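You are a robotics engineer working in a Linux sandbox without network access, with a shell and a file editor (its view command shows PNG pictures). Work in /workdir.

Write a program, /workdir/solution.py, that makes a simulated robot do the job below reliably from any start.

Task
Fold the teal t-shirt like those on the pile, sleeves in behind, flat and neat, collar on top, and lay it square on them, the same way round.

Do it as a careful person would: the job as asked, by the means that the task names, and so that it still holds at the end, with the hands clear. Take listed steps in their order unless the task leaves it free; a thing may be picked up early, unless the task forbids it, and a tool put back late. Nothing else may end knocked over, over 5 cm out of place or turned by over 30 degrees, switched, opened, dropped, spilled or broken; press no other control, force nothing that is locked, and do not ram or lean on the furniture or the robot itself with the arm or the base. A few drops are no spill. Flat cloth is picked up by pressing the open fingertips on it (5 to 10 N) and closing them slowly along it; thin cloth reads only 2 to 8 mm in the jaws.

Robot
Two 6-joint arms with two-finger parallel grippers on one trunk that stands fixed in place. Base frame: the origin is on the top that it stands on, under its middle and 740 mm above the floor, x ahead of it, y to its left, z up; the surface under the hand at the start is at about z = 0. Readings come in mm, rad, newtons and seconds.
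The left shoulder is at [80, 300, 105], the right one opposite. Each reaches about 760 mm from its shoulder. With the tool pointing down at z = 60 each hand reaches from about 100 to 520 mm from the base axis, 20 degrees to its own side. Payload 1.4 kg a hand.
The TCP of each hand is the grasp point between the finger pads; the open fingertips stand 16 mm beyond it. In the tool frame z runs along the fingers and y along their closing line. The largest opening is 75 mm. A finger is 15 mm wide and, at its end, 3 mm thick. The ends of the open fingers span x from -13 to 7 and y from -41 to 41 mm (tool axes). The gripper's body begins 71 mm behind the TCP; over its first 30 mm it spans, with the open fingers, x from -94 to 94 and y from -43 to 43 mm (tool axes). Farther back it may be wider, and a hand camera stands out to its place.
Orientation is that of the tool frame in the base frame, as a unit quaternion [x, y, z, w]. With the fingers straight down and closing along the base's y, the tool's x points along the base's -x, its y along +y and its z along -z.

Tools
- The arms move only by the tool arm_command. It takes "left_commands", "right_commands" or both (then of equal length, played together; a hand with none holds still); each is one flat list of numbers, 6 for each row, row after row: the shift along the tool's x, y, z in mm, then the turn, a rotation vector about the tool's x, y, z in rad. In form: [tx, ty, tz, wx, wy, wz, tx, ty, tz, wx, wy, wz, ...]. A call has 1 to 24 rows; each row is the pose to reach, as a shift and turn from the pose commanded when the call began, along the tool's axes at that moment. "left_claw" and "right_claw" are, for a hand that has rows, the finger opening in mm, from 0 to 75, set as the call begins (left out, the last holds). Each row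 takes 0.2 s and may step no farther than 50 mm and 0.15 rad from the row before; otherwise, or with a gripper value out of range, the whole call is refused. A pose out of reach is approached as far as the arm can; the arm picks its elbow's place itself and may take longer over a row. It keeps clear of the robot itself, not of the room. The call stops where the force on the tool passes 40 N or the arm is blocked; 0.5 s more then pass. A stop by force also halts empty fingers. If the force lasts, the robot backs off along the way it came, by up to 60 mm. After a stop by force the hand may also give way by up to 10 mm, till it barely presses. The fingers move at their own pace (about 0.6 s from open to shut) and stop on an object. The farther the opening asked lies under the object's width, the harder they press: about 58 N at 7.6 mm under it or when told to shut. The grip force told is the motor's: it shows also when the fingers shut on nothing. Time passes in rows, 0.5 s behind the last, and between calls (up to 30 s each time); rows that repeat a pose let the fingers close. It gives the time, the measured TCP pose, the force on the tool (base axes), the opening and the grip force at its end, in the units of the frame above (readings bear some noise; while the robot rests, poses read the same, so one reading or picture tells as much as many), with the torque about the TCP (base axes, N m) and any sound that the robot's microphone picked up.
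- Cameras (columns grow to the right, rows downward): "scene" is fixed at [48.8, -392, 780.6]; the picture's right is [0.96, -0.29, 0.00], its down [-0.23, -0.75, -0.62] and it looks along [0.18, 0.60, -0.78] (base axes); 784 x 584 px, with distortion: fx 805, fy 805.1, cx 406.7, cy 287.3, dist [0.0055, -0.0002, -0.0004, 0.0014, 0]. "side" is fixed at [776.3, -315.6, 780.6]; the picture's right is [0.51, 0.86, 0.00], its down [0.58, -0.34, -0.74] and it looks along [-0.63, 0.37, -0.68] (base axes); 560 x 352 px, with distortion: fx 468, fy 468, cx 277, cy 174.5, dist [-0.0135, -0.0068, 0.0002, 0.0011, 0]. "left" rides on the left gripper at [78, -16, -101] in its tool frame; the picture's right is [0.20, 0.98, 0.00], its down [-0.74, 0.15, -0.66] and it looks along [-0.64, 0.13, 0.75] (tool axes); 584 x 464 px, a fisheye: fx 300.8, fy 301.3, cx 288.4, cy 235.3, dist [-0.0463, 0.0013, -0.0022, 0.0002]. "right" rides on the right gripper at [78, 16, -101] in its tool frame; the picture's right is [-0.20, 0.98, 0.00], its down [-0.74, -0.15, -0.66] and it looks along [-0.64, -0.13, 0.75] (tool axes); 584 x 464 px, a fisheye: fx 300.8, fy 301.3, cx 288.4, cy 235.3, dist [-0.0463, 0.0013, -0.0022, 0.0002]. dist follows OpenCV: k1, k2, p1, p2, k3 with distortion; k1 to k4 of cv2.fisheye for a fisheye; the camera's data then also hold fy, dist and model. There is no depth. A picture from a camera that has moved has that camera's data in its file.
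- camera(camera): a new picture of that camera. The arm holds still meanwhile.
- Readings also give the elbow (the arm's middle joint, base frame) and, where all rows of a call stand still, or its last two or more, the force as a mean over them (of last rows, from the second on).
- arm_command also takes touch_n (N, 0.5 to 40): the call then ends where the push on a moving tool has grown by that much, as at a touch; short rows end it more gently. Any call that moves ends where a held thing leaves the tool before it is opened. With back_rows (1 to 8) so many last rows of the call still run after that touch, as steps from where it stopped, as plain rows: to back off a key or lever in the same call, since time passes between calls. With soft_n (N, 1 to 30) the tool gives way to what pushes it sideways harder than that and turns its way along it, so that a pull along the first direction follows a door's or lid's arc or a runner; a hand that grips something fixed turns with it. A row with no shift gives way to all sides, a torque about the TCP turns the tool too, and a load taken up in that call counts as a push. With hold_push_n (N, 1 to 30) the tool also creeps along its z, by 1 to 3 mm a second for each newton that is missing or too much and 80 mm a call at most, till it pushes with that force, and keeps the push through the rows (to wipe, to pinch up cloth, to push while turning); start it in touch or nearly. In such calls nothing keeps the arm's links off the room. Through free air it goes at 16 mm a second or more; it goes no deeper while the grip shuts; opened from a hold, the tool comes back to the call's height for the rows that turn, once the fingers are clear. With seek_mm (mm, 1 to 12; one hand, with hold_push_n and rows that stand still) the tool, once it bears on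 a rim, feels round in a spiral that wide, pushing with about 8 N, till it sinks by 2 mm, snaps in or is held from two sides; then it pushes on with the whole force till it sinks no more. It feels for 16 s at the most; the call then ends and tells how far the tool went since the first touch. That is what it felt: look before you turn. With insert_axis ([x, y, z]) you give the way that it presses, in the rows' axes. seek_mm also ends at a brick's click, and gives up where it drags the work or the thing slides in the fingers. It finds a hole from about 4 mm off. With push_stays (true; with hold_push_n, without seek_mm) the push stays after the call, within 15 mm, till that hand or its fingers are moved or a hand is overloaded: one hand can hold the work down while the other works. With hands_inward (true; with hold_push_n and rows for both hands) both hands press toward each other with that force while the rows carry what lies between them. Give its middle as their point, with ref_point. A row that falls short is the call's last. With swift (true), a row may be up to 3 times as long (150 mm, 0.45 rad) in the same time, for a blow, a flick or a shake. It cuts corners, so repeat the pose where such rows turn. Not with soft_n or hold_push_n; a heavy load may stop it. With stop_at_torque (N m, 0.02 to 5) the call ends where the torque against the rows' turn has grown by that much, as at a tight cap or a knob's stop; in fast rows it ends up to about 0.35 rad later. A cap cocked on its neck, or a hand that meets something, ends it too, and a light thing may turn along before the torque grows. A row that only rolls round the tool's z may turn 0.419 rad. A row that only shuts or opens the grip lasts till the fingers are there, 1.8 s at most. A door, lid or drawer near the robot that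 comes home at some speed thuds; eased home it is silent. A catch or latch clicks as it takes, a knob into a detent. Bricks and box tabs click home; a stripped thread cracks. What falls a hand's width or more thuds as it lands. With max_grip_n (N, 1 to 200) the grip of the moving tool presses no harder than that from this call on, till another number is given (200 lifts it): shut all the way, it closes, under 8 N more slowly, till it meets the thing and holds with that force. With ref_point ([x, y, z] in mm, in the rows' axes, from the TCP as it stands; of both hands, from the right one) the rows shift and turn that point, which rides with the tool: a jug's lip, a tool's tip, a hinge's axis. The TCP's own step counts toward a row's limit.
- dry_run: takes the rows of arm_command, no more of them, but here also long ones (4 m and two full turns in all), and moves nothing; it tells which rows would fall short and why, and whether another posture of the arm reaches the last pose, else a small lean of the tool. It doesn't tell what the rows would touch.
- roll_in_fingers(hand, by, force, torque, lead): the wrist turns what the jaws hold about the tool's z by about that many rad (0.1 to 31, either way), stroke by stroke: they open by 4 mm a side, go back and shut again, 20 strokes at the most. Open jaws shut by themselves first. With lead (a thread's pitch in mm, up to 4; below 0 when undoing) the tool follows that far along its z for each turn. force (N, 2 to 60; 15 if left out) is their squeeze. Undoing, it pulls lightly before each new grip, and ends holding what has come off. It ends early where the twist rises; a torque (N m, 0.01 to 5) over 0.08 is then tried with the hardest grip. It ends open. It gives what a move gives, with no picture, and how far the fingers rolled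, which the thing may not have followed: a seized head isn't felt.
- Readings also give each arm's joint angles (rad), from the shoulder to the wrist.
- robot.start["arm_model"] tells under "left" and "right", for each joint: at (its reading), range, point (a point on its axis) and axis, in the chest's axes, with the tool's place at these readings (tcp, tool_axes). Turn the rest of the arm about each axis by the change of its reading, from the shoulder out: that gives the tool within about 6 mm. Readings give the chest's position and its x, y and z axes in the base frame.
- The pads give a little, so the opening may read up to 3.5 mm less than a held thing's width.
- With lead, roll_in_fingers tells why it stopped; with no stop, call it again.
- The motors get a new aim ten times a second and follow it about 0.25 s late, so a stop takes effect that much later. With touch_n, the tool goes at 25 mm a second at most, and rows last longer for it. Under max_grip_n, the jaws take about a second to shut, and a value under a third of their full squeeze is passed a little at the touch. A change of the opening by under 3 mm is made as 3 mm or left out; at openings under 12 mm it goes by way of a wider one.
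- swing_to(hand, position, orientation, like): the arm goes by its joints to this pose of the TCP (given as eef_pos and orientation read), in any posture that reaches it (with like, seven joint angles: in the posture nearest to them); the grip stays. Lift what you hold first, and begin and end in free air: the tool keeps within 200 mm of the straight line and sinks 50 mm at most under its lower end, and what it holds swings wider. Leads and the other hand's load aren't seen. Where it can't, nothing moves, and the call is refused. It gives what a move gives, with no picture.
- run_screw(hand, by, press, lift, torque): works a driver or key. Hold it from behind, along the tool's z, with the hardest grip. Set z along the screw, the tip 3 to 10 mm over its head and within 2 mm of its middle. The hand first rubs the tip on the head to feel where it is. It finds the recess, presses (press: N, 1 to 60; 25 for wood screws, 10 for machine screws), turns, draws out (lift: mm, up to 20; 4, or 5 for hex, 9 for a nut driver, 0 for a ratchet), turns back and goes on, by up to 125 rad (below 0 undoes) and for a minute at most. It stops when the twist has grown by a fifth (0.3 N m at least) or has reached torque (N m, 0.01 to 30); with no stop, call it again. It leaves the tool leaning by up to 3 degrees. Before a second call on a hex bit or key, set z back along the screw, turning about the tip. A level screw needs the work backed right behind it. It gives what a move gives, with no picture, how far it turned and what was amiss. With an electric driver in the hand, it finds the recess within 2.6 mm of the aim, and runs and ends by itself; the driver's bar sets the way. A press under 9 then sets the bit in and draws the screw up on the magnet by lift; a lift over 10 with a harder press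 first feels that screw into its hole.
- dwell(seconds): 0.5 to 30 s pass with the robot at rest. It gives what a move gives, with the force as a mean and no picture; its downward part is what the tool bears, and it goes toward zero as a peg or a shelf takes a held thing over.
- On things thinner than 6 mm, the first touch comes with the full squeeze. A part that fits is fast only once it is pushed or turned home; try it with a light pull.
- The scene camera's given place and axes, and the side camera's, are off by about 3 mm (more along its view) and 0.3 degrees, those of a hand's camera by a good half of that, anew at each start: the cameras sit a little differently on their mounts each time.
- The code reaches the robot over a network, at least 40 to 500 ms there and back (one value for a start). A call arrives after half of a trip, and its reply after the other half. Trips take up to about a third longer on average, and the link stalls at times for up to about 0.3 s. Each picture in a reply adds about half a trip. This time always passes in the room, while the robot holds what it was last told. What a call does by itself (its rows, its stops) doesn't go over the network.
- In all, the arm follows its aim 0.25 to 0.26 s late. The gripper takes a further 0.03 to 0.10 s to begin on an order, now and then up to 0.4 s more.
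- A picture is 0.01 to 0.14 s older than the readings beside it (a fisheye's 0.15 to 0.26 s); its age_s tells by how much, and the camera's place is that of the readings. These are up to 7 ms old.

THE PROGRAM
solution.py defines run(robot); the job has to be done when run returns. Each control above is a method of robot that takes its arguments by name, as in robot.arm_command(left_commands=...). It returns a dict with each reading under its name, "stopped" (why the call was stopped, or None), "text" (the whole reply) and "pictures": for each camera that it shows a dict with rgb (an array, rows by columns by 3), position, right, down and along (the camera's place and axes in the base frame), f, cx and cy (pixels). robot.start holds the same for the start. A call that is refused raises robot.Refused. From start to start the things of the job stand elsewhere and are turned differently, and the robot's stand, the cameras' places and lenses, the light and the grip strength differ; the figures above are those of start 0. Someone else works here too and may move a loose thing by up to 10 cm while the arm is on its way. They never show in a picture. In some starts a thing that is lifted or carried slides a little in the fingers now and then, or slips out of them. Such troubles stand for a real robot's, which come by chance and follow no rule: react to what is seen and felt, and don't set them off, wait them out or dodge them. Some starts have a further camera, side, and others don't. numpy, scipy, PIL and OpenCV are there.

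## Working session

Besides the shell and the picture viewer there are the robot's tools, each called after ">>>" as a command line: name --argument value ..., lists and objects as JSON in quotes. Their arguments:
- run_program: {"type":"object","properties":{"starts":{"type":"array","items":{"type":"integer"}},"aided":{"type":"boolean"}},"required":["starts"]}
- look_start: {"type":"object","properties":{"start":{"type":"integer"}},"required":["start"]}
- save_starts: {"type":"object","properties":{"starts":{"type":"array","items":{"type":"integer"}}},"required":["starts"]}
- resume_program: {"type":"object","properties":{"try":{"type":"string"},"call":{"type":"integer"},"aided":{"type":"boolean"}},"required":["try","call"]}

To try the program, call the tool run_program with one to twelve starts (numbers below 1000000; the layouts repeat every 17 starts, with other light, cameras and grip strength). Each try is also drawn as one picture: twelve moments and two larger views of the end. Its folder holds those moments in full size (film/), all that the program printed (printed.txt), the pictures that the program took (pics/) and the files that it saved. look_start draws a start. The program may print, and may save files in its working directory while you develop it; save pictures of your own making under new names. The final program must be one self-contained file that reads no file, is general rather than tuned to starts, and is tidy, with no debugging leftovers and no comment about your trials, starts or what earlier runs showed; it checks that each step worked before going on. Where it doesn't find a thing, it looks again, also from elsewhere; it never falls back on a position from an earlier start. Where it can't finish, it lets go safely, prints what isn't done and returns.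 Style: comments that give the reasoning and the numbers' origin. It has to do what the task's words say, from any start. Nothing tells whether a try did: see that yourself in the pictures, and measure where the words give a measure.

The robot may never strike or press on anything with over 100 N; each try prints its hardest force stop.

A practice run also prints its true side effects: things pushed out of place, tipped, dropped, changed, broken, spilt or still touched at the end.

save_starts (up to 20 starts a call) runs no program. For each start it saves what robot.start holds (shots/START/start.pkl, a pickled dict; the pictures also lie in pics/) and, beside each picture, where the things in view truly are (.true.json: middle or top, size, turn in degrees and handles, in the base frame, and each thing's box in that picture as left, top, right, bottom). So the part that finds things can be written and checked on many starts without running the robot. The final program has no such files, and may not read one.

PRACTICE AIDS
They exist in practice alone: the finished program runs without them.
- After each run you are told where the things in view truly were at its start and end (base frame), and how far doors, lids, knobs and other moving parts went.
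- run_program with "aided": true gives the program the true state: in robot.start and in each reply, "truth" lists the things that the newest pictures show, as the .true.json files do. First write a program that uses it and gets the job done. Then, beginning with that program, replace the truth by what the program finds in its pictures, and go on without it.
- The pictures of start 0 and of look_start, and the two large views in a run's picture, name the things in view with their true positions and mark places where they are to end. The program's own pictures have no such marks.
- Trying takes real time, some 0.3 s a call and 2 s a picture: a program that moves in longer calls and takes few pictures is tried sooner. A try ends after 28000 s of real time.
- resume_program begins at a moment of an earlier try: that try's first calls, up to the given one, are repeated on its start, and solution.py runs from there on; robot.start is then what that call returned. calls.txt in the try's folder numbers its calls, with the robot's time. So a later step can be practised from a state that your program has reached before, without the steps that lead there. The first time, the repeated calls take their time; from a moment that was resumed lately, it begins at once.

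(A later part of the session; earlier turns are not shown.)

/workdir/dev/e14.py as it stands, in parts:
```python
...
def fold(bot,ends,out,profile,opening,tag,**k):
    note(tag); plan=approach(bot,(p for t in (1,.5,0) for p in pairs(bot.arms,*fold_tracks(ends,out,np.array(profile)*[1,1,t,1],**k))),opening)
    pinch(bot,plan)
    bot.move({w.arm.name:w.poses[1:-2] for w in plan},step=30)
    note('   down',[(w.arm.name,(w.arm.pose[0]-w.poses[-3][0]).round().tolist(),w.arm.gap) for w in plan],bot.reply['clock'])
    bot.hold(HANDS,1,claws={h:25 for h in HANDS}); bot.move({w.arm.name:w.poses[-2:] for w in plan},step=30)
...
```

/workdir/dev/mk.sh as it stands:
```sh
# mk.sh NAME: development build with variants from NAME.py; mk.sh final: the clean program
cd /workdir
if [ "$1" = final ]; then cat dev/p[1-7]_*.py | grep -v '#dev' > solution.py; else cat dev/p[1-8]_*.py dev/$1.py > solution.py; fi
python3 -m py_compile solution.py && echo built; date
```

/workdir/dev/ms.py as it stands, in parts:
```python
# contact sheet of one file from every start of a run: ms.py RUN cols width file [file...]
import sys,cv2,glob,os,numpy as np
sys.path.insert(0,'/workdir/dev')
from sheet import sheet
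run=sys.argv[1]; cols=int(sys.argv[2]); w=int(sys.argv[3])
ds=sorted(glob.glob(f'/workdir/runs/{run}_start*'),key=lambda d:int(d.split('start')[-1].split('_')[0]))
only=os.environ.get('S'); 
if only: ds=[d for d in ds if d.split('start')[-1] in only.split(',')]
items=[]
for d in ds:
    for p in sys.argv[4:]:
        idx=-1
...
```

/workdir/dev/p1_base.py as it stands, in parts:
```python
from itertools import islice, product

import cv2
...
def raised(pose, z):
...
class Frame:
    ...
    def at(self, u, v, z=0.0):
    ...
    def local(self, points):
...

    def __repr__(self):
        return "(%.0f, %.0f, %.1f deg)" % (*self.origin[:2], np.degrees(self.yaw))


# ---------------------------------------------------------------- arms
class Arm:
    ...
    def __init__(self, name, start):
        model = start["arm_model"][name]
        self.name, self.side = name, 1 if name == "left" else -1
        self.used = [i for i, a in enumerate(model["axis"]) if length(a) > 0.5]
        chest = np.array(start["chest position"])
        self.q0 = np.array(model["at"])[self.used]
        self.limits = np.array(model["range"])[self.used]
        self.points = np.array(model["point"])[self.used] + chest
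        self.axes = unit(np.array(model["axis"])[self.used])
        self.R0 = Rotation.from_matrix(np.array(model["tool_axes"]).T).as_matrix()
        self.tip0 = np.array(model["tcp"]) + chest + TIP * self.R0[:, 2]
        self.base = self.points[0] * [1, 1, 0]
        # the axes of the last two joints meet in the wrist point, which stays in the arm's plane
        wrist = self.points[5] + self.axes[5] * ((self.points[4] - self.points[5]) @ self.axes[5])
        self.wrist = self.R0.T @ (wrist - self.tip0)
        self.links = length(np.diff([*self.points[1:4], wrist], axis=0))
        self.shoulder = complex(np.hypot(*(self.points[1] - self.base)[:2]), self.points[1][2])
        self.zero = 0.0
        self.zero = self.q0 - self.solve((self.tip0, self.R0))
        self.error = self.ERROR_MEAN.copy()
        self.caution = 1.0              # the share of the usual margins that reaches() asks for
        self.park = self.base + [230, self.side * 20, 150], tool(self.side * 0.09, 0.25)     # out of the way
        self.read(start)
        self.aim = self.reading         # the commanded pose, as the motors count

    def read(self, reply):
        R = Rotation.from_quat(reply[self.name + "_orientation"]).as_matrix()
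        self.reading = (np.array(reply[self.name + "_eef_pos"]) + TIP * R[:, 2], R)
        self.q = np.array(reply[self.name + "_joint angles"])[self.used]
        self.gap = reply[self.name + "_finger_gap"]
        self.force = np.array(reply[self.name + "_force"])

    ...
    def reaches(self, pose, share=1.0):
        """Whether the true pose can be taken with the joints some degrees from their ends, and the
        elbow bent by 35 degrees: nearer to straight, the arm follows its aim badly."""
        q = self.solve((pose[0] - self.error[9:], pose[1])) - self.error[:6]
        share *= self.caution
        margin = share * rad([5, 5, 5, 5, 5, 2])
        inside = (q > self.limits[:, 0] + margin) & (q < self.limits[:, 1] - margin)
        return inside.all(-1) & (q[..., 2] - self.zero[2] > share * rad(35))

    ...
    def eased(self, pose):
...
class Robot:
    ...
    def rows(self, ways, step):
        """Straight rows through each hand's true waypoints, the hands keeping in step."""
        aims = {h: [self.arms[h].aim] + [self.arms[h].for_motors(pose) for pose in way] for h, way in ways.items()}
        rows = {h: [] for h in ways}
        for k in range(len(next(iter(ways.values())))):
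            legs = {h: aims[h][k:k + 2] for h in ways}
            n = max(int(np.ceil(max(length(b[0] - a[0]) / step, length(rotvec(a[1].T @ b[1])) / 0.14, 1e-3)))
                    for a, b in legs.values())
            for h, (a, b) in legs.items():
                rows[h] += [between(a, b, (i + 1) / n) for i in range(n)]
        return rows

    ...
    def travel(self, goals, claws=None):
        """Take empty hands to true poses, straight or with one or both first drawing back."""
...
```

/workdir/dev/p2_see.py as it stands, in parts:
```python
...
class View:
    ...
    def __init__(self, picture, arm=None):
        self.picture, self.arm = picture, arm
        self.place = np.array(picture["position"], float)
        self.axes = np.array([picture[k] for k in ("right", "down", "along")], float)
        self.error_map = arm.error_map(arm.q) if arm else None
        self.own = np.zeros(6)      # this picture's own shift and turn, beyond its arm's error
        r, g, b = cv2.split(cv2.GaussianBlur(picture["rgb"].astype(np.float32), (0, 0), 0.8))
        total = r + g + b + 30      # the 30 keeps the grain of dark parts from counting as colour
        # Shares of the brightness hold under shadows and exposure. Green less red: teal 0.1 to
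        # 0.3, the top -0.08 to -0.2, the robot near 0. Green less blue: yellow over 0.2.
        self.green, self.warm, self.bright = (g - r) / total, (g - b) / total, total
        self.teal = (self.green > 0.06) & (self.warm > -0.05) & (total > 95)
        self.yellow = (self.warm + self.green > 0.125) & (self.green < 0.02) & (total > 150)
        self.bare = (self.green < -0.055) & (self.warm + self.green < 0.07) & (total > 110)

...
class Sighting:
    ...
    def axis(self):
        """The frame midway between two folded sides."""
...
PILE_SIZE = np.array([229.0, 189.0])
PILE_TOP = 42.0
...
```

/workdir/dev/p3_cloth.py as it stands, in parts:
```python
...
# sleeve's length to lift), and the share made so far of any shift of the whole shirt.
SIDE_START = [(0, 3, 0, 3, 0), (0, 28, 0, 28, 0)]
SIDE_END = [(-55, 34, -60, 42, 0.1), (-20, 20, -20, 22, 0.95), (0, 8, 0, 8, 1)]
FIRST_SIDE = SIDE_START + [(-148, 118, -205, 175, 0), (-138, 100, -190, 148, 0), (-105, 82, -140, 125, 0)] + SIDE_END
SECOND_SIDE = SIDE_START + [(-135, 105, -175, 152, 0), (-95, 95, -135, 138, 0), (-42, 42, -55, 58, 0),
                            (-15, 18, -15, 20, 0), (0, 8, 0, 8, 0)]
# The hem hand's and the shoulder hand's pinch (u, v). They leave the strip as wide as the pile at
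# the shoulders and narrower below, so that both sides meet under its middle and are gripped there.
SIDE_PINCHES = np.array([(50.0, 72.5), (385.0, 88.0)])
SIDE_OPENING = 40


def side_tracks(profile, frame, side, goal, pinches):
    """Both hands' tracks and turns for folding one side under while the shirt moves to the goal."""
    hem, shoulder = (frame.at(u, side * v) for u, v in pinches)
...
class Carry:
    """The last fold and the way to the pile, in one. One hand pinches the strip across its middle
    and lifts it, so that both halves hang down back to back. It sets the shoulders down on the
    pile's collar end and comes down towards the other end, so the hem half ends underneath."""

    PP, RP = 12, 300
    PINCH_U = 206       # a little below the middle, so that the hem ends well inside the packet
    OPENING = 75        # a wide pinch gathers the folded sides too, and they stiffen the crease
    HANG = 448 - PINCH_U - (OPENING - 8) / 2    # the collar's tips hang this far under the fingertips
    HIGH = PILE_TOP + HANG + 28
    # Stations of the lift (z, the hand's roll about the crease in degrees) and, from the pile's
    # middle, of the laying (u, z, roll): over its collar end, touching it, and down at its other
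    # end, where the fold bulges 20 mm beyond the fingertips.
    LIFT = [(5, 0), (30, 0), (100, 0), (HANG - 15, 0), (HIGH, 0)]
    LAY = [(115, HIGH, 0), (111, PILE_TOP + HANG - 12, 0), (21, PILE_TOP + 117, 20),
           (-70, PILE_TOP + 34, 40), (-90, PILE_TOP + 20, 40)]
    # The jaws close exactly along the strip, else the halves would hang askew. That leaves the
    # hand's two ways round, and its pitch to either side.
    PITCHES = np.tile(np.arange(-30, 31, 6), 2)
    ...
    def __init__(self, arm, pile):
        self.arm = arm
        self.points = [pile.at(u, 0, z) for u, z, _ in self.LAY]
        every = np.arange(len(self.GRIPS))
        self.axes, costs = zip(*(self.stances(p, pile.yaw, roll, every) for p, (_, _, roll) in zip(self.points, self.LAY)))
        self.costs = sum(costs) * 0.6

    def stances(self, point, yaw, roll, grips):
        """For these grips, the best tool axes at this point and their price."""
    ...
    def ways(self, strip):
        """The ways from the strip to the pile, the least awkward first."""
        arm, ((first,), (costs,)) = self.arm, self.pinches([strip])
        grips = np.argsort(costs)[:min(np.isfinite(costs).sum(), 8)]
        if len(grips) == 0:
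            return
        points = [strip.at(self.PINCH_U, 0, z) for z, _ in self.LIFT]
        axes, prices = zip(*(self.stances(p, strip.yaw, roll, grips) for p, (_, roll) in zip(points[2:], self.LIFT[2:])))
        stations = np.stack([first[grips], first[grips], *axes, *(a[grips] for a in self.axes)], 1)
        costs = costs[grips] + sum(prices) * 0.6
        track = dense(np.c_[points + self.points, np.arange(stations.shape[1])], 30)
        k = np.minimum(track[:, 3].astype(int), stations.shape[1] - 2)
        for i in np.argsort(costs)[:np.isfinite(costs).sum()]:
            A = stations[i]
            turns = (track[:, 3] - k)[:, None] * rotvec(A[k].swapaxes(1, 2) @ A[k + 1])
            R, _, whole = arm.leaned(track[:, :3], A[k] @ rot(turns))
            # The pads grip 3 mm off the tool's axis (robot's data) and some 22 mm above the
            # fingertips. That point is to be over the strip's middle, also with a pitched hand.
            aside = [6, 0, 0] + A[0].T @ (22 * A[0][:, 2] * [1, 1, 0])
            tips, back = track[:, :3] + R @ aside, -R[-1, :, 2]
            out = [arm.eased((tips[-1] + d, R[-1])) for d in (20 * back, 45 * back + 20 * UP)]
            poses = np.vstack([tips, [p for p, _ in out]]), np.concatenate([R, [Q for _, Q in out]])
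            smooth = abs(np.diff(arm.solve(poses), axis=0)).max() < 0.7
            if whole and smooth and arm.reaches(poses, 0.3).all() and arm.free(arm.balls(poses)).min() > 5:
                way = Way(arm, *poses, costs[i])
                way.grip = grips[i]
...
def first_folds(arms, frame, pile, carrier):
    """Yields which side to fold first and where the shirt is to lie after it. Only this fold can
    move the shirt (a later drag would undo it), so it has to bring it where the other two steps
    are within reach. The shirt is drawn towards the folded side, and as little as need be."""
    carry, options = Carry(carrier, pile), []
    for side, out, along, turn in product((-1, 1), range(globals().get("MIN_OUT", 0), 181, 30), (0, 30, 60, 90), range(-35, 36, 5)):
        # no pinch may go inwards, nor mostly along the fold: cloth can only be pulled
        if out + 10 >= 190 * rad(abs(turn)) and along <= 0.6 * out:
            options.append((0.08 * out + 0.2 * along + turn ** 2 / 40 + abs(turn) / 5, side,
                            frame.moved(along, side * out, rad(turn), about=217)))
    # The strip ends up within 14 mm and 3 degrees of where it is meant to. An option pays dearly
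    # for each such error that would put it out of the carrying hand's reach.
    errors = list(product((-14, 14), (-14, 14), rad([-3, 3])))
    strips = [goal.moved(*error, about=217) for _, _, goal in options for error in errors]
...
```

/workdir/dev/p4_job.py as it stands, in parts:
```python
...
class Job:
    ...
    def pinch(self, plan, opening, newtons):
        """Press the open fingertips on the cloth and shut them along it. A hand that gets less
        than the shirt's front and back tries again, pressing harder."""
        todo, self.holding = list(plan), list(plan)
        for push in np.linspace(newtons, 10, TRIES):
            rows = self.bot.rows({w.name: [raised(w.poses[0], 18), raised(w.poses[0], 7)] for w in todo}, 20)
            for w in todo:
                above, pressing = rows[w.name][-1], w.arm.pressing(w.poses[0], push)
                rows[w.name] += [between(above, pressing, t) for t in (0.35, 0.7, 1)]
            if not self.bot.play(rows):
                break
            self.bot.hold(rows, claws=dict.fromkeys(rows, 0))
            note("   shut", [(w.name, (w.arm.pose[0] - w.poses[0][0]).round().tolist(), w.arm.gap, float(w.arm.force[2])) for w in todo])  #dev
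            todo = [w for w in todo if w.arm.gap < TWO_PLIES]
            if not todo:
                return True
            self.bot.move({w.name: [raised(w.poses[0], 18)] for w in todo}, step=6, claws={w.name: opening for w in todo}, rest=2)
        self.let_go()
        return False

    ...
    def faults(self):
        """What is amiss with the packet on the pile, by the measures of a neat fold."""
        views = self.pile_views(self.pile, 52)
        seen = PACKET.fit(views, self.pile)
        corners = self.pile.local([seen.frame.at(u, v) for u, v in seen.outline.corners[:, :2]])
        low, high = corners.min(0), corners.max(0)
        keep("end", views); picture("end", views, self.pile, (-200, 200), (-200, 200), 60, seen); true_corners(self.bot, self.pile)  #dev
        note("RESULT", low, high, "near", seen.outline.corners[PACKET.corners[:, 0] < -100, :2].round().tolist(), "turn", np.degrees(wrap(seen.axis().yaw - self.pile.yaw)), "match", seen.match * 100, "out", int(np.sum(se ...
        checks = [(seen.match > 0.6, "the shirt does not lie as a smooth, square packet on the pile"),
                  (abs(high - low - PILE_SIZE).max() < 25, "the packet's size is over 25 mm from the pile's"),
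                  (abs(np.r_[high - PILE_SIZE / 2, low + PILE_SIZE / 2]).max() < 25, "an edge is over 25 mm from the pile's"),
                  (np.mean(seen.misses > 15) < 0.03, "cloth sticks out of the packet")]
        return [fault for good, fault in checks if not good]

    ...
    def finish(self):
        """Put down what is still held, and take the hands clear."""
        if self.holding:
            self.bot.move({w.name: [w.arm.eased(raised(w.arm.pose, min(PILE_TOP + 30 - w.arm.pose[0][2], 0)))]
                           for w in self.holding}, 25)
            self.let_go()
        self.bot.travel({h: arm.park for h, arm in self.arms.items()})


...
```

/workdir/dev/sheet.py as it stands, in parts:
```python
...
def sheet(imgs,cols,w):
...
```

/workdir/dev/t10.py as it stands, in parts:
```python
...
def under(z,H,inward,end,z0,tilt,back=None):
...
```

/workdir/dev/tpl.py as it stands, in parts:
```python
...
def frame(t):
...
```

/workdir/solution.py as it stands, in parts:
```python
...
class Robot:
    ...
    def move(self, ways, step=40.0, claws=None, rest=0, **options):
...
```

```bash
cd /workdir/dev; sh sum.sh 043 | cut -c1-170; python3 t29.py 043 | cut -c1-8,38-200; python3 ms.py 043 4 400 end.png
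```

```text
1122 L0 variant base -1 [0 0] 0.0  | strip  85.992935 81.7 [[-68., -85], [70., 89]] | gap 4.0/3.8 3.2/3.8 8.6 |  flip -1 pitch 6 0 10 30 60 50 30 40 40
      [-117.3 -102.9] [106.9 81 ] near [[-97.0, -86.0], [-100.0, 71.0]] turn -0.3 match 86.6 out 0 109.0 top 81.0
1128 L6 variant base -1 [0 0] 0.0  | strip  80.48922 83.3 [[-70., -85], [71., 85]] | gap 4.4/3.8 2.9/2.9 7.2 |  flip -1 pitch 0 0 20 30 40 30 20 40 30
      [-119 -94.6] [116.7 94 ] near [[-118.0, -76.0], [-106.0, 79.0]] turn 3.0 match 90.4 out 0 134.7 top 79.0
1129 L7 variant base 1 [0 60] -10.0  | strip  85.97982 76.1 [[72., 91], [-74., -83]] | gap 4.0/3.7 3.5/3.3 7.7 |  flip -1 pitch 6 10 20 40 60 50 20 40 40
      [-117.5 -84 ] [106.9 94.3] near [[-106.0, -74.0], [-102.0, 78.0]] turn 0.8 match 80.4 out 0 109.7 top 79.0
1132 L10 variant base -1 [0 0] 0.0  | strip  81.017105 87.9 [[-65., -92], [64., 84]] | gap 4.3/3.5 2.9/3.5 7.0 |  flip 1 pitch 0 10 30 50 30 30 20 20 0
      [-112.9 -77.8] [112.4 100 ] near [[-107.0, -72.0], [-97.0, 73.0]] turn 2.7 match 83.6 out 0 119.2 top 86.0
1134 L12 variant base -1 [0 0] 0.0  | strip  82.48773 86.9 [[-70., -83], [71., 90]] | gap 3.1/3.5 2.7/2.7 6.2 |  flip -1 pitch 6 0 20 30 50 40 20 40 40
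      [-120.1 -88.7] [113.2 87.6] near [[-115.0, -90.0], [-113.0, 75.0]] turn 2.3 match 82.4 out 0 88.4 top 84.0
1135 L13 variant base -1 [0 -150] 10.0  | strip  86.52215 84.3 [[-62., -86], [63., 85]] | gap 4.2/3.7 3.5/4.0 7.9 |  flip -1 pitch 12 10 20 40 70 60 30 40 40
      [-120.7 -84.8] [109.3 85.9] near [[-105.0, -76.0], [-111.0, 76.0]] turn 0.6 match 85.5 out 0 113.5 top 76.0
1137 L15 variant base -1 [90 -150] 20.0  | strip  72.32056 80.6 [[-60., -89], [62., 80]] | gap 4.2/3.4 3.6/3.8 8.0 |  flip -1 pitch 0 0 20 30 40 30 20 -10 -20
      [-118.3 -78.3] [116.3 87.5] near [[-109.0, -71.0], [-113.0, 81.0]] turn -0.8 match 82.3 out 0 135.4 top 80.0
1138 L16 variant base -1 [0 -150] 5.0  | strip  83.963585 92.0 [[-68., -85], [68., 90]] | gap 4.4/3.2 3.6/4.0 6.4 |  flip -1 pitch -6 0 10 30/5 40 30 20 40 30
      [-126.4 -104.3] [110.1 81.4] near [[-103.0, -93.0], [-107.0, 70.0]] turn -2.1 match 86.8 out 0 125.8 top 80.0
1139 L0 variant tow -1 [0 -60] 0.0  | strip  81.98158 88.8 [[-64., -88], [64., 85]] | gap 4.3/3.8 4.0/3.8 7.8 |  flip -1 pitch 6 0 10 30 60 50 30 40 40
      [-113.6 -91.7] [117.1 86.1] near [[-110.0, -79.0], [-109.0, 67.0]] turn 0.2 match 80.4 out 0 100.7 top 79.0
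1151 L12 variant tow 1 [0 60] 5.0  | strip  82.98668 82.9 [[71., 92], [-70., -83]] | gap 3.9/3.6 4.2/3.6 7.7 |  flip -1 pitch 6 0 20 30 50 40 20 40 40
      [-119.3 -91.2] [113.2 93.9] near [[-112.0, -75.0], [-107.0, 77.0]] turn 1.6 match 85.4 out 0 122.1 top 80.0
1173 L0 variant tow -1 [0 -60] 0.0  | strip  87.25504 87.5 [[-62., -88], [63., 93]] | gap 4.3/4.1 3.8/3.8 6.8 |  flip -1 pitch 6 0 10 30 60 50 30 40 40
      [-108.2 -99 ] [118 93.7] near [[-105.0, -97.0], [-106.0, 76.0]] turn 5.3 match 82.8 out 16 102.6 top 91.0
1185 L12 variant tow 1 [0 60] 5.0  | strip  77.07154 80.0 [[67., 77], [-66., -80]] | gap 4.2/3.4 3.8/3.8 7.2 |  flip -1 pitch 6 0 20 30 50 40 20 40 40
      [-119.4 -92.7] [117.1 84.4] near [[-118.0, -70.0], [-111.0, 65.0]] turn 0.9 match 82.7 out 0 104.4 top 86.0
1122 L 0ver v  -0.1 yaw -2.3 over v  4.4 | gap 8.6 | sh c -11.0 w 184 near c  -7.5 neck [87.0, -22.0] strip neck/c -7.0 -1.0 c [-13.0, -6.0] pile [-6.0, 3.0]
1128 L 6ver v   0.4 yaw  0.1 over v  0.7 | gap 7.2 | sh c  -0.3 w 189 near c   1.5 neck [104.0, 3.0] strip neck/c -4.0 0.0 c [-10.0, -1.0] pile [0.0, 5.0]
1129 L 7ver v   1.4 yaw -0.9 over v -1.5 | gap 7.7 | sh c   5.1 w 178 near c   2.0 neck [96.0, -3.0] strip neck/c -7.0 0.0 c [-16.0, 3.0] pile [-4.0, 2.0]
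1132 L10ver v   2.0 yaw  0.1 over v -0.8 | gap 7.0 | sh c  11.1 w 178 near c   0.5 neck [121.0, 14.0] strip neck/c 3.0 -4.0 c [1.0, 2.0] pile [5.0, -5.0]
1134 L12ver v   1.0 yaw -0.7 over v  2.2 | gap 6.2 | sh c  -0.6 w 176 near c  -7.5 neck [105.0, -3.0] strip neck/c -4.0 5.0 c [-15.0, 2.0] pile [-3.0, 6.0]
1135 L13ver v   1.2 yaw -0.7 over v -1.3 | gap 7.9 | sh c   0.6 w 171 near c   0.0 neck [102.0, -12.0] strip neck/c -5.0 -3.0 c [-12.0, -5.0] pile [-3.0, -3.0]
1137 L15ver v  -0.4 yaw  1.1 over v  1.9 | gap 8.0 | sh c   4.6 w 166 near c   5.0 neck [120.0, 7.0] strip neck/c 8.0 4.0 c [-5.0, 5.0] pile [5.0, 0.0]
1138 L16ver v  -1.8 yaw -0.6 over v  1.1 | gap 6.4 | sh c -11.4 w 186 near c -11.5 neck [98.0, -30.0] strip neck/c -4.0 -0.0 c [-11.0, -5.0] pile [1.0, 5.0]
1139 L 0ver v   1.6 yaw -0.2 over v  2.8 | gap 7.8 | sh c  -2.8 w 178 near c  -6.0 neck [113.0, -6.0] strip neck/c -3.0 -1.0 c [-5.0, -2.0] pile [-3.0, 4.0]
1151 L12ver v  -1.2 yaw -0.5 over v  3.6 | gap 7.7 | sh c   1.4 w 185 near c   1.0 neck [95.0, -4.0] strip neck/c -4.0 1.0 c [-11.0, 1.0] pile [-3.0, 4.0]
1173 L 0ver v   0.3 yaw -0.7 over v -0.6 | gap 6.8 | sh c  -2.6 w 193 near c -10.5 neck [114.0, -4.0] strip neck/c 0.0 3.0 c [-2.0, 3.0] pile [-1.0, 6.0]
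1185 L12ver v  -5.4 yaw -0.6 over v  3.9 | gap 7.2 | sh c  -4.1 w 177 near c  -2.5 neck [106.0, -10.0] strip neck/c -13.0 -8.0 c [-11.0, -4.0] pile [-2.0, 0.0]
```

View /workdir/dev/v.png

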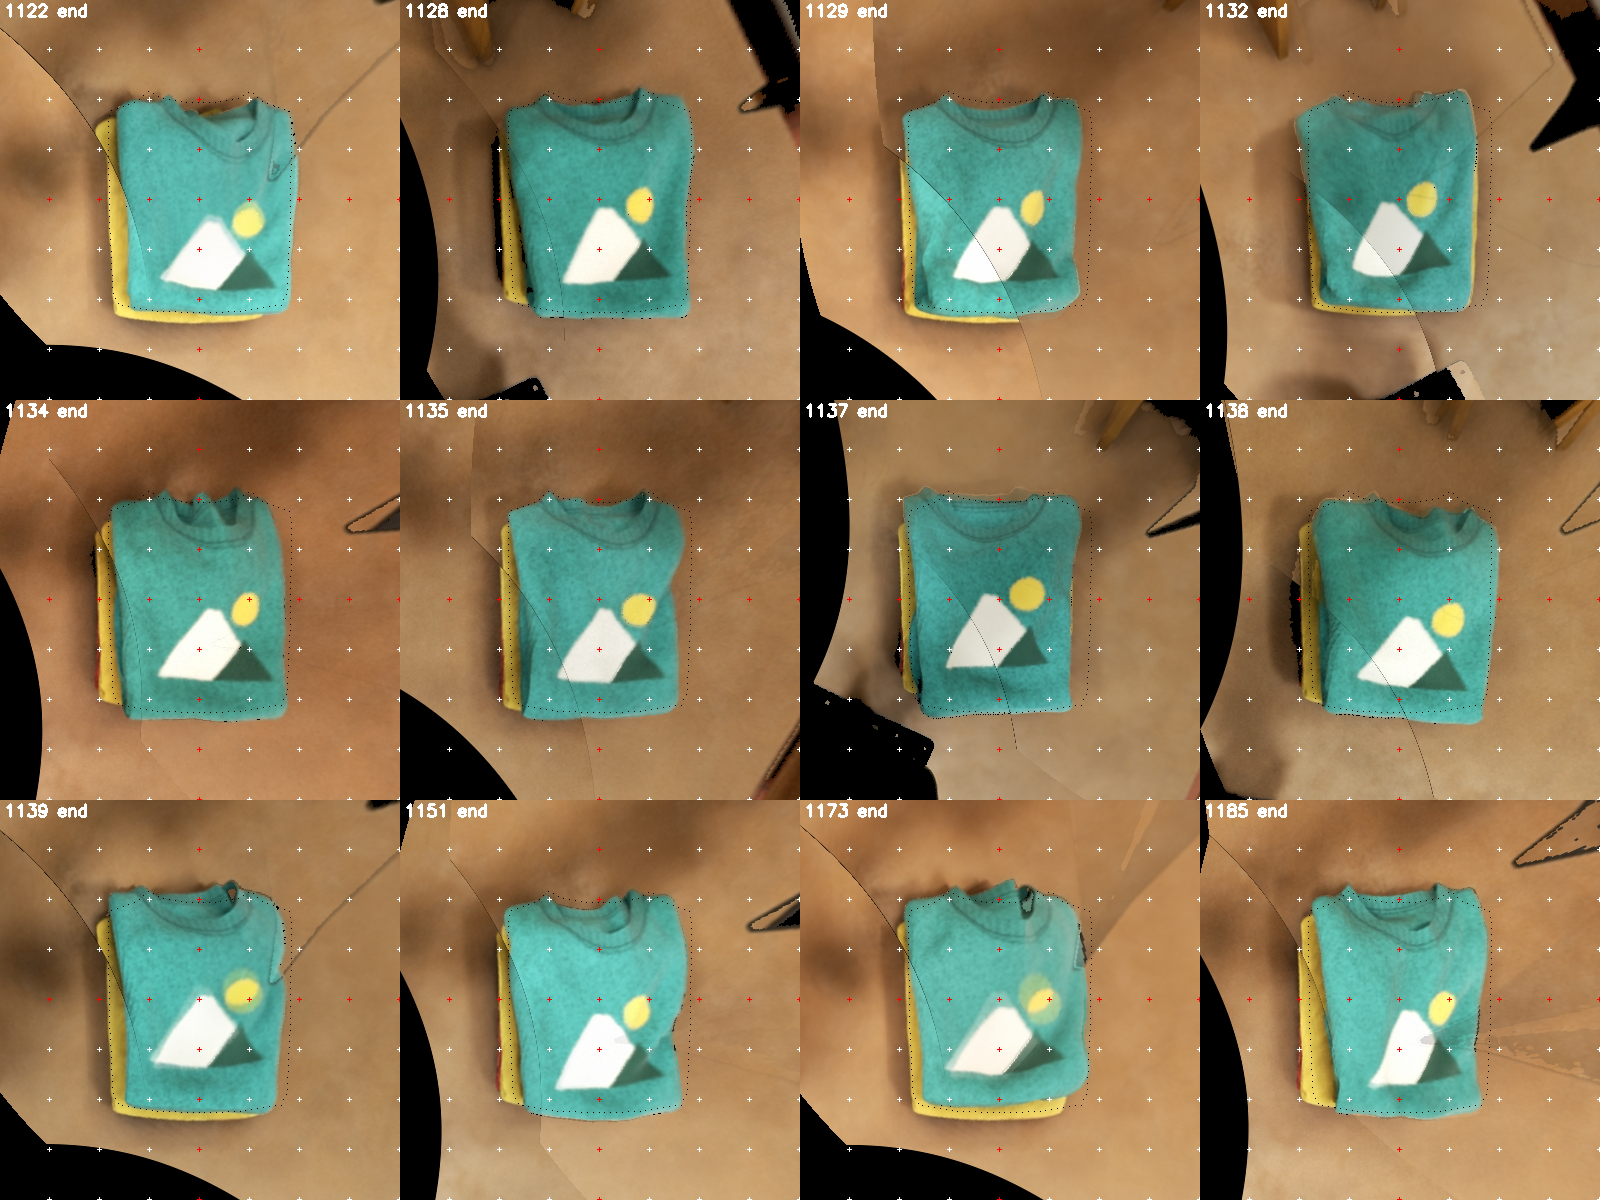

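```bash
cd /workdir; ls runs/043_start1173 runs/043_start1173/film | tr '\n' ' '; python3 -c "
from PIL import Image
import glob
for n in (1173,):
    print(Image.open(f'runs/043_start{n}/film.png').size)
    for f in sorted(glob.glob(f'runs/043_start{n}/film/*'))[-3:]: print(f,Image.open(f).size)
"
```

```text
runs/043_start1173: a0.pkl a0.png a1.pkl a1.png calls.txt end.pkl end.png film film.png first.pkl hover0.pkl hover1.pkl hover2.pkl log.txt over.pkl pics printed.txt solution.py  runs/043_start1173/film: 00_0s.png 01_12s.png 02_19s.png 03_26s.png 04_38s.png 05_47s.png 06_60s.png 07_72s.png 08_83s.png 09_91s.png 10_97s.png 11_105s.png (1280, 1000)
runs/043_start1173/film/09_91s.png (640, 400)
runs/043_start1173/film/10_97s.png (640, 400)
runs/043_start1173/film/11_105s.png (640, 400)
```

View /workdir/runs/043_start1173/film.png

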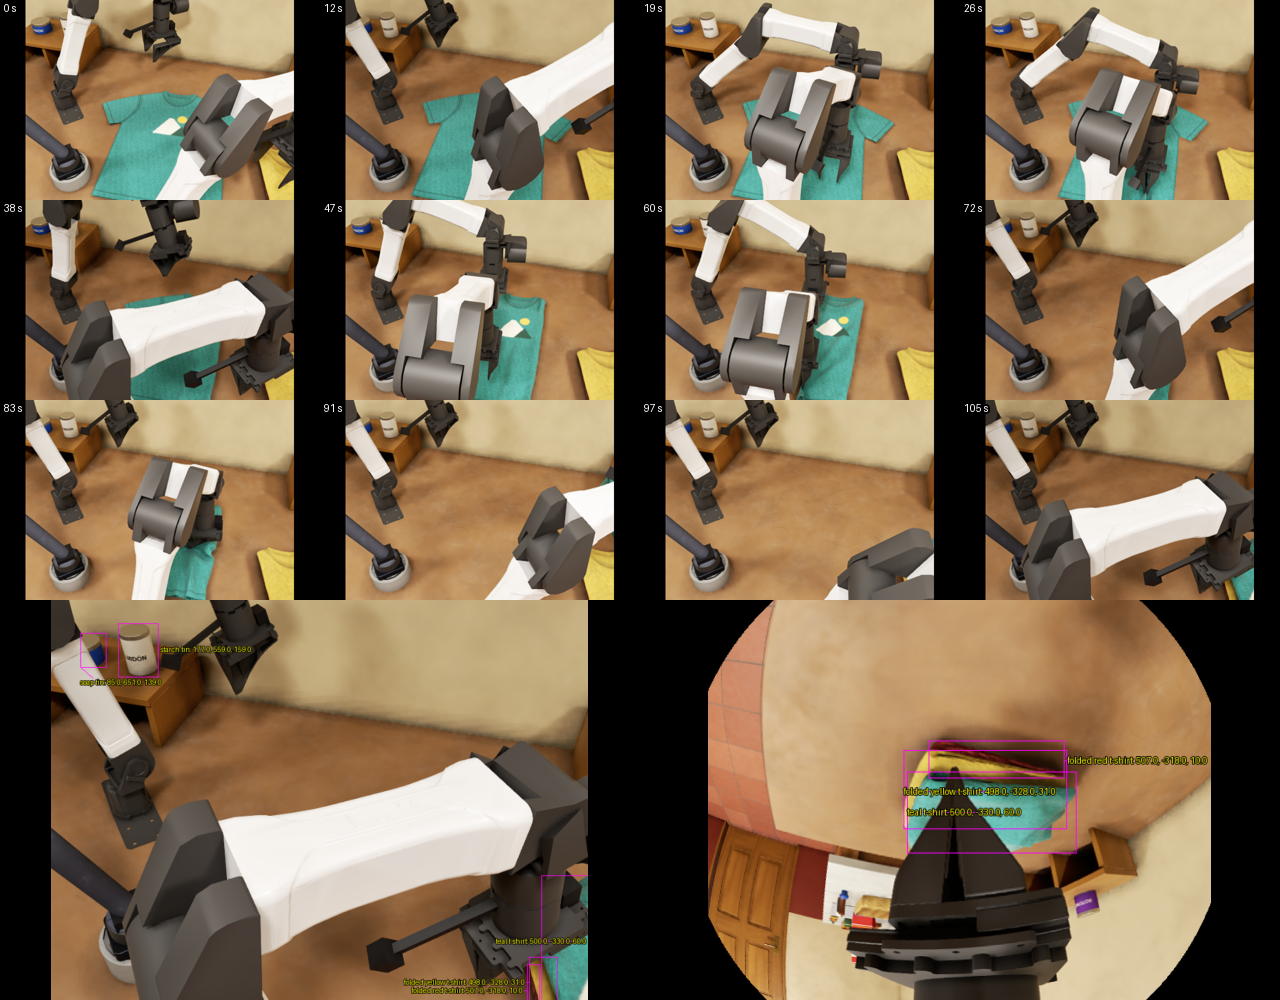

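```bash
cd /workdir/dev; cat > t39.py <<'E'
# oblique crops of the packet from the last two hand views
import pickle,glob,sys,cv2,numpy as np,os
from sheet import sheet
items=[]
for d in sorted(glob.glob('/workdir/runs/%s_start*'%sys.argv[1])):
    n=d.split('start')[-1]
    if os.environ.get('S') and n not in os.environ['S'].split(','): continue
    for f in sorted(glob.glob(d+'/pics/*right.png'))[-2:]:
        im=cv2.imread(f); b,g,r=cv2.split(im.astype(float)); m=((g-r)/(r+g+b+30)>0.08)&(r+g+b>120)
        m=cv2.morphologyEx(m.astype('u1'),cv2.MORPH_OPEN,np.ones((5,5)))
        if not m.any(): continue
        ys,xs=np.nonzero(m); cx,cy=(xs.min()+xs.max())//2,(ys.min()+ys.max())//2; h=max(np.ptp(xs),np.ptp(ys))//2+20
        im=cv2.copyMakeBorder(im,300,300,300,300,0)[cy+300-h:cy+300+h,cx+300-h:cx+300+h]
        items.append((n,cv2.resize(im,(400,400),interpolation=cv2.INTER_CUBIC)))
cv2.imwrite('v.png',sheet(items,int(sys.argv[2]),int(sys.argv[3])))
E
S=1173,1138,1139,1128,1185,1132 python3 t39.py 043 4 380
```

```text
(no output)
```

View /workdir/dev/v.png

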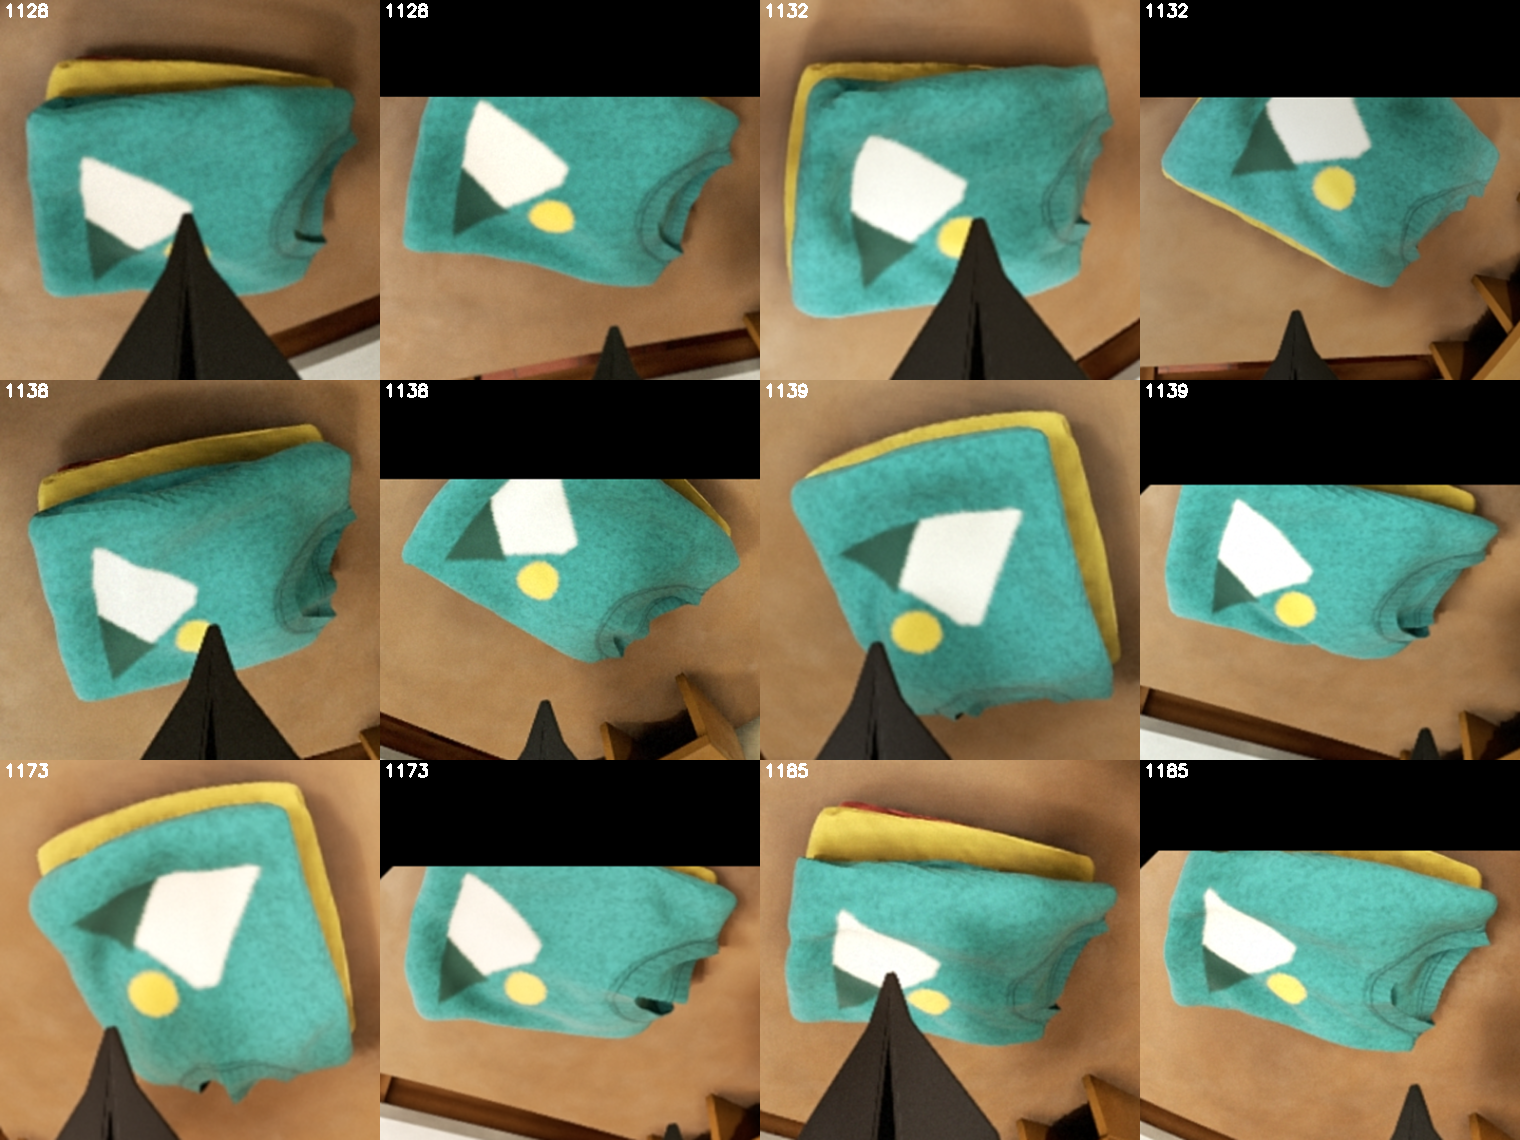

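```bash
cd /workdir/dev; mkdir -p old/v043; cp p[1-8]_*.py old/v043/; python3 - <<'E'
def sub(f,a,b):
    s=open(f).read(); assert s.count(a)==1,(f,a,s.count(a)); open(f,'w').write(s.replace(a,b))
f='p1_base.py'
sub(f,'from itertools import islice, product\n','''"""Fold the teal t-shirt like those on the pile, and lay it square on them.

The shirt lies face up and is never turned over: every fold goes underneath.
1. Both hands' cameras look at the spread shirt. Its outline gives its place, and also tells how far
   the arms truly are from what they read. The pile's outline gives its place and its collar end.
2. Both hands pinch the line of one side's fold, lift it, and lay it down so that the side and its
   sleeve trail under the body. After a look at the result the other side follows.
3. One hand pinches the strip across its middle, lifts it and lays it on the pile, hem half under.
4. The packet is measured against the pile, and the hands draw back.
"""

from itertools import islice, product
''')
sub(f,'''
    def __repr__(self):
        return "(%.0f, %.0f, %.1f deg)" % (*self.origin[:2], np.degrees(self.yaw))
''','''    def __repr__(self): return "(%.0f, %.0f, %.1f deg)" % (*self.origin[:2], np.degrees(self.yaw))  #dev
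''')
sub(f,'''        self.zero = 0.0
        self.zero = self.q0''','''        self.zero = 0.0                 # the joints' zeros follow from solving the known pose without them
        self.zero = self.q0''')
sub(f,'''self.force = np.array(reply[self.name + "_force"])''','''self.force = np.array(reply[self.name + "_force"])  #dev''')
sub(f,'''        """Whether the true pose can be taken with the joints some degrees from their ends, and the
        elbow bent by 35 degrees: nearer to straight, the arm follows its aim badly."""''','''        """Whether the true pose can be taken with the joints some degrees from their ends, and the
        elbow bent by 35 degrees: nearer to straight, the arm follows its aim badly. Share scales
        these margins."""''')
sub(f,'''        """Straight rows through each hand's true waypoints, the hands keeping in step."""''','''        """Straight rows through each hand's true waypoints, the hands keeping in step. A row may
        go 50 mm and 0.15 rad at most."""''')
f='p2_see.py'
sub(f,'''        self.green, self.warm, self.bright = (g - r) / total, (g - b) / total, total
''','''        self.green, self.warm = (g - r) / total, (g - b) / total
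        self.bright = total  #dev
''')
f='p3_cloth.py'
sub(f,'''SIDE_START = [(0, 3, 0, 3, 0), (0, 28, 0, 28, 0)]
SIDE_END = [(-55, 34, -60, 42, 0.1), (-20, 20, -20, 22, 0.95), (0, 8, 0, 8, 1)]
FIRST_SIDE = SIDE_START + [(-148, 118, -205, 175, 0), (-138, 100, -190, 148, 0), (-105, 82, -140, 125, 0)] + SIDE_END
SECOND_SIDE = SIDE_START + [(-135, 105, -175, 152, 0), (-95, 95, -135, 138, 0), (-42, 42, -55, 58, 0),
                            (-15, 18, -15, 20, 0), (0, 8, 0, 8, 0)]
# The hem hand's and the shoulder hand's pinch (u, v). They leave the strip as wide as the pile at
# the shoulders and narrower below, so that both sides meet under its middle and are gripped there.
SIDE_PINCHES = np.array([(50.0, 72.5), (385.0, 88.0)])
SIDE_OPENING = 40
''','''SIDE_START = [(0, 3, 0, 3, 0), (0, 28, 0, 28, 0)]
# The first side goes far in and comes back low: brushing the top draws its sleeve out flat.
FIRST_SIDE = SIDE_START + [(-148, 118, -205, 175, 0), (-138, 100, -190, 148, 0), (-105, 82, -140, 125, 0),
                           (-55, 34, -60, 42, 0.1), (-20, 20, -20, 22, 0.95), (0, 8, 0, 8, 1)]
# The second has less body to go over. It comes down at 45 degrees, as slack would leave a ridge.
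SECOND_SIDE = SIDE_START + [(-135, 105, -175, 152, 0), (-95, 95, -135, 138, 0), (-42, 42, -55, 58, 0),
                            (-15, 18, -15, 20, 0), (0, 8, 0, 8, 0)]
# The hem hand's and the shoulder hand's pinch (u, v). They leave the strip nearly as wide as the
# pile at the shoulders, and 155 mm wide at half length: there both sides, 166 mm from the middle
# when spread, must reach across the middle to be gripped with the body.
SIDE_PINCHES = np.array([(50.0, 72.5), (385.0, 88.0)])
SIDE_OPENING = 40       # gathers a tuft that holds, and takes little of the side's width
''')
sub(f,'''    PP, RP = 12, 300
''','')
sub(f,'self.RP','300'); sub(f,'self.PP','12')
sub(f,'range(globals().get("MIN_OUT", 0), 181, 30)','range(0, 181, 30)')
sub(f,'''    HIGH = PILE_TOP + HANG + 28
''','''    HIGH = PILE_TOP + HANG + 28                 # so that they pass over the pile
''')
sub(f,'''            # The pads grip 3 mm off the tool's axis (robot's data) and some 22 mm above the
            # fingertips. That point is to be over the strip's middle, also with a pitched hand.''','''            # The cloth hangs evenly from a point 6 mm off the tool's axis (the fingers span -13 to
            # 7 mm) and 22 mm above the fingertips. That is to be over the strip's middle.''')
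f='p4_job.py'
sub(f,'''        """What is amiss with the packet on the pile, by the measures of a neat fold."""''','''        """Print the packet's measures. Gives what is amiss by those of a neat fold."""''')
sub(f,'''        checks = [(seen.match > 0.6, "the shirt does not lie as a smooth, square packet on the pile"),
                  (abs(high - low - PILE_SIZE).max() < 25, "the packet's size is over 25 mm from the pile's"),
                  (abs(np.r_[high - PILE_SIZE / 2, low + PILE_SIZE / 2]).max() < 25, "an edge is over 25 mm from the pile's"),
''','''        edges = abs(np.r_[high - PILE_SIZE / 2, low + PILE_SIZE / 2]).max()
        collar = abs(seen.axis().local(seen.frame.at(PILE_SIZE[0] / 2, 0))[1])
        print("The packet measures %.0f by %.0f mm (the pile %.0f by %.0f)." % (*(high - low), *PILE_SIZE),
              "Its edges are within %.0f mm of the pile's, its collar %.0f mm off its middle." % (edges, collar))
        checks = [(seen.match > 0.6, "the shirt does not lie as a smooth, square packet on the pile"),
                  (abs(high - low - PILE_SIZE).max() < 25, "the packet's size is over 25 mm from the pile's"),
                  (edges < 25, "an edge is over 25 mm from the pile's"),
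                  (collar < 25, "the collar is not in the middle"),
''')
sub(f,'''        self.bot.travel({h: arm.park for h, arm in self.arms.items()})''','''        self.bot.travel({h: arm.eased(raised(arm.park, 70)) for h, arm in self.arms.items()})''')
E
sh mk.sh final; cd ..; awk 'length>120{print FILENAME": "FNR": "length}' solution.py; wc solution.py; python3 -m pyflakes solution.py 2>&1 | head; cat dev/rmock.py | head -60
```

```text
built
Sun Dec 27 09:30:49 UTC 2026
solution.py: 782: 123
solution.py: 810: 121
solution.py: 1030: 130
 1171  8777 63295 solution.py
python3.13: No module named pyflakes
import os,sys,pickle,numpy as np
sys.path.insert(0,'/workdir/dev')
from mock import *
src=open('/workdir/solution.py').read()
for n in map(int,sys.argv[2:]):
    d=f'/tmp/{sys.argv[1]}_start{n}'; os.makedirs(d,exist_ok=True); os.chdir(d)
    G={}; exec(compile(src,'solution.py','exec'),G); m=Mock(n,G); patch(G,n); m.start['clock']=0; G['run'](m); sys.stdout.flush(); sys.stdout=sys.__stdout__
    print(open('log.txt').read(),m.clock)
```

```bash
cd /workdir/dev; python3 - <<'E'
def sub(f,a,b):
    s=open(f).read(); assert s.count(a)==1,(f,a,s.count(a)); open(f,'w').write(s.replace(a,b))
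f='p3_cloth.py'
sub(f,'''        self.axes, costs = zip(*(self.stances(p, pile.yaw, roll, every) for p, (_, _, roll) in zip(self.points, self.LAY)))
''','''        self.axes, costs = zip(*(self.stances(p, pile.yaw, roll, every)
                                 for p, (_, _, roll) in zip(self.points, self.LAY)))
''')
sub(f,'''        axes, prices = zip(*(self.stances(p, strip.yaw, roll, grips) for p, (_, roll) in zip(points[2:], self.LIFT[2:])))
''','''        axes, prices = zip(*(self.stances(p, strip.yaw, roll, grips)
                             for p, (_, roll) in zip(points[2:], self.LIFT[2:])))
''')
sub('p4_job.py','''            self.bot.move({w.name: [raised(w.poses[0], 18)] for w in todo}, step=6, claws={w.name: opening for w in todo}, rest=2)
''','''            self.bot.move({w.name: [raised(w.poses[0], 18)] for w in todo}, step=6,
                          claws={w.name: opening for w in todo}, rest=2)
''')
sub('rmock.py',"print(open('log.txt').read(),m.clock)","print(open('log.txt').read() if 'note' in G else '',m.clock)")
E
sh mk.sh final; cat mock.py | head -70; python3 rmock.py y 0 5 2>&1 | tail; grep -n "note(\|keep(\|truth\|pickle\|open(" ../solution.py
```

```text
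built
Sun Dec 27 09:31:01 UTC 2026
# kinematic stand-in for the robot: plays a solution without physics, to catch errors and reach problems
import sys,os,pickle,numpy as np,json
from scipy.spatial.transform import Rotation as Ro
class Mock:
    class Refused(Exception): pass
    def __init__(s,n,G):
        s.start=pickle.load(open(f'/workdir/shots/{n%17}/start.pkl','rb')); s.G=G; s.clock=0; s.n=0
        s.arms={h:G['Arm'](h,s.start) for h in ('left','right')}; s.st={k:v for k,v in s.start.items() if k not in('pictures','arm_model')}; s.st['pictures']={}
    def arm_command(s,**k):
        text=''; n=0
        for h,a in s.arms.items():
            rows=k.get(h+'_commands')
            if not rows: continue
            rows=np.reshape(rows,(-1,6)); assert 1<=len(rows)<=24; n=len(rows)
            d=np.diff(np.vstack([np.zeros(6),rows]),axis=0)
            assert np.linalg.norm(d[:,:3],axis=1).max()<=50,('step',h,np.linalg.norm(d[:,:3],axis=1).max())
            Rs=[np.eye(3)]+[Ro.from_rotvec(r[3:]).as_matrix() for r in rows]
            assert max(np.linalg.norm(Ro.from_matrix(x.T@y).as_rotvec()) for x,y in zip(Rs,Rs[1:]))<=.15,('turn',h)
            p=np.array(s.st[h+'_eef_pos']); R=Ro.from_quat(s.st[h+'_orientation']).as_matrix(); q=a.q
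            for r,Q in zip(rows,Rs[1:]):
                P=p+R@r[:3]; Q=R@Q; q=a.solve((P+16*Q[:,2],Q)); miss=np.linalg.norm(a.forward(np.clip(q,a.limits[:,0],a.limits[:,1]))[0]-P-16*Q[:,2])
                if miss>3: print('MOCK: out of reach',h,P.round(),round(float(miss)),np.degrees(q).round(),[f.name+str(f.lineno) for f in __import__('traceback').extract_stack()[1:-1]],file=sys.stderr); break
            s.st[h+'_eef_pos']=list(P); s.st[h+'_orientation']=list(Ro.from_matrix(Q).as_quat()); full=np.zeros(7); full[a.used]=q; s.st[h+'_joint angles']=list(full)
            if h+'_claw' in k: s.st[h+'_finger_gap']=k[h+'_claw'] or 4.0
            a.read(s.st)
        s.clock+=n*.2+.7; s.n+=1
        return dict(s.st,stopped=None,text=text,clock=s.clock)
    def camera(s,camera): s.clock+=.1; return dict(pictures={camera:s.start['pictures'][camera]})
    def dry_run(s,**k): return dict(text='',stopped=None)
def patch(G,n):
    from off import LAY
    L=LAY[n%17]; F=G['Frame']; f=F(L[0],np.radians(L[1])); p=F(L[2],np.radians(L[3]))
    G['calibrate']=lambda *a:f
    O=G['Outline']; O.find=lambda s,v,y:(p if s.colour=='yellow' else f if len(y)>30 else G['cur'][0],1.)
    O.fit=lambda s,v,fr:G['Sighting'](fr,s,np.zeros(200)+(s.colour=='yellow' and abs(G['wrap'](fr.yaw-p.yaw))>1)*3.)
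    J=G['Job']; old=J.survey; G['cur']=[f]
    def survey(s,fr,st): G['cur'][0]=fr; old(s,fr,st)
    J.survey=survey
if __name__=='__main__':
    src=open('/workdir/solution.py').read()
    for n in map(int,sys.argv[1:]):
        os.makedirs(f'/tmp/m_start{n}',exist_ok=True); os.chdir(f'/tmp/m_start{n}')
        G={}; exec(compile(src,'solution.py','exec'),G); m=Mock(n,G); patch(G,n); G['run'](m); sys.stdout.flush(); sys.stdout=sys.__stdout__
        print(n,'clock',round(m.clock),'calls',m.n,[l for l in open('log.txt') if 'done' in l or 'lies' in l] if os.path.exists('log.txt') else '')
The packet measures 232 by 180 mm (the pile 229 by 189). Its edges are within 5 mm of the pile's, its collar 0 mm off its middle.
The shirt lies folded on the pile.
 89.89999999999996
The packet measures 232 by 180 mm (the pile 229 by 189). Its edges are within 5 mm of the pile's, its collar 0 mm off its middle.
The shirt lies folded on the pile.
 97.09999999999998
```

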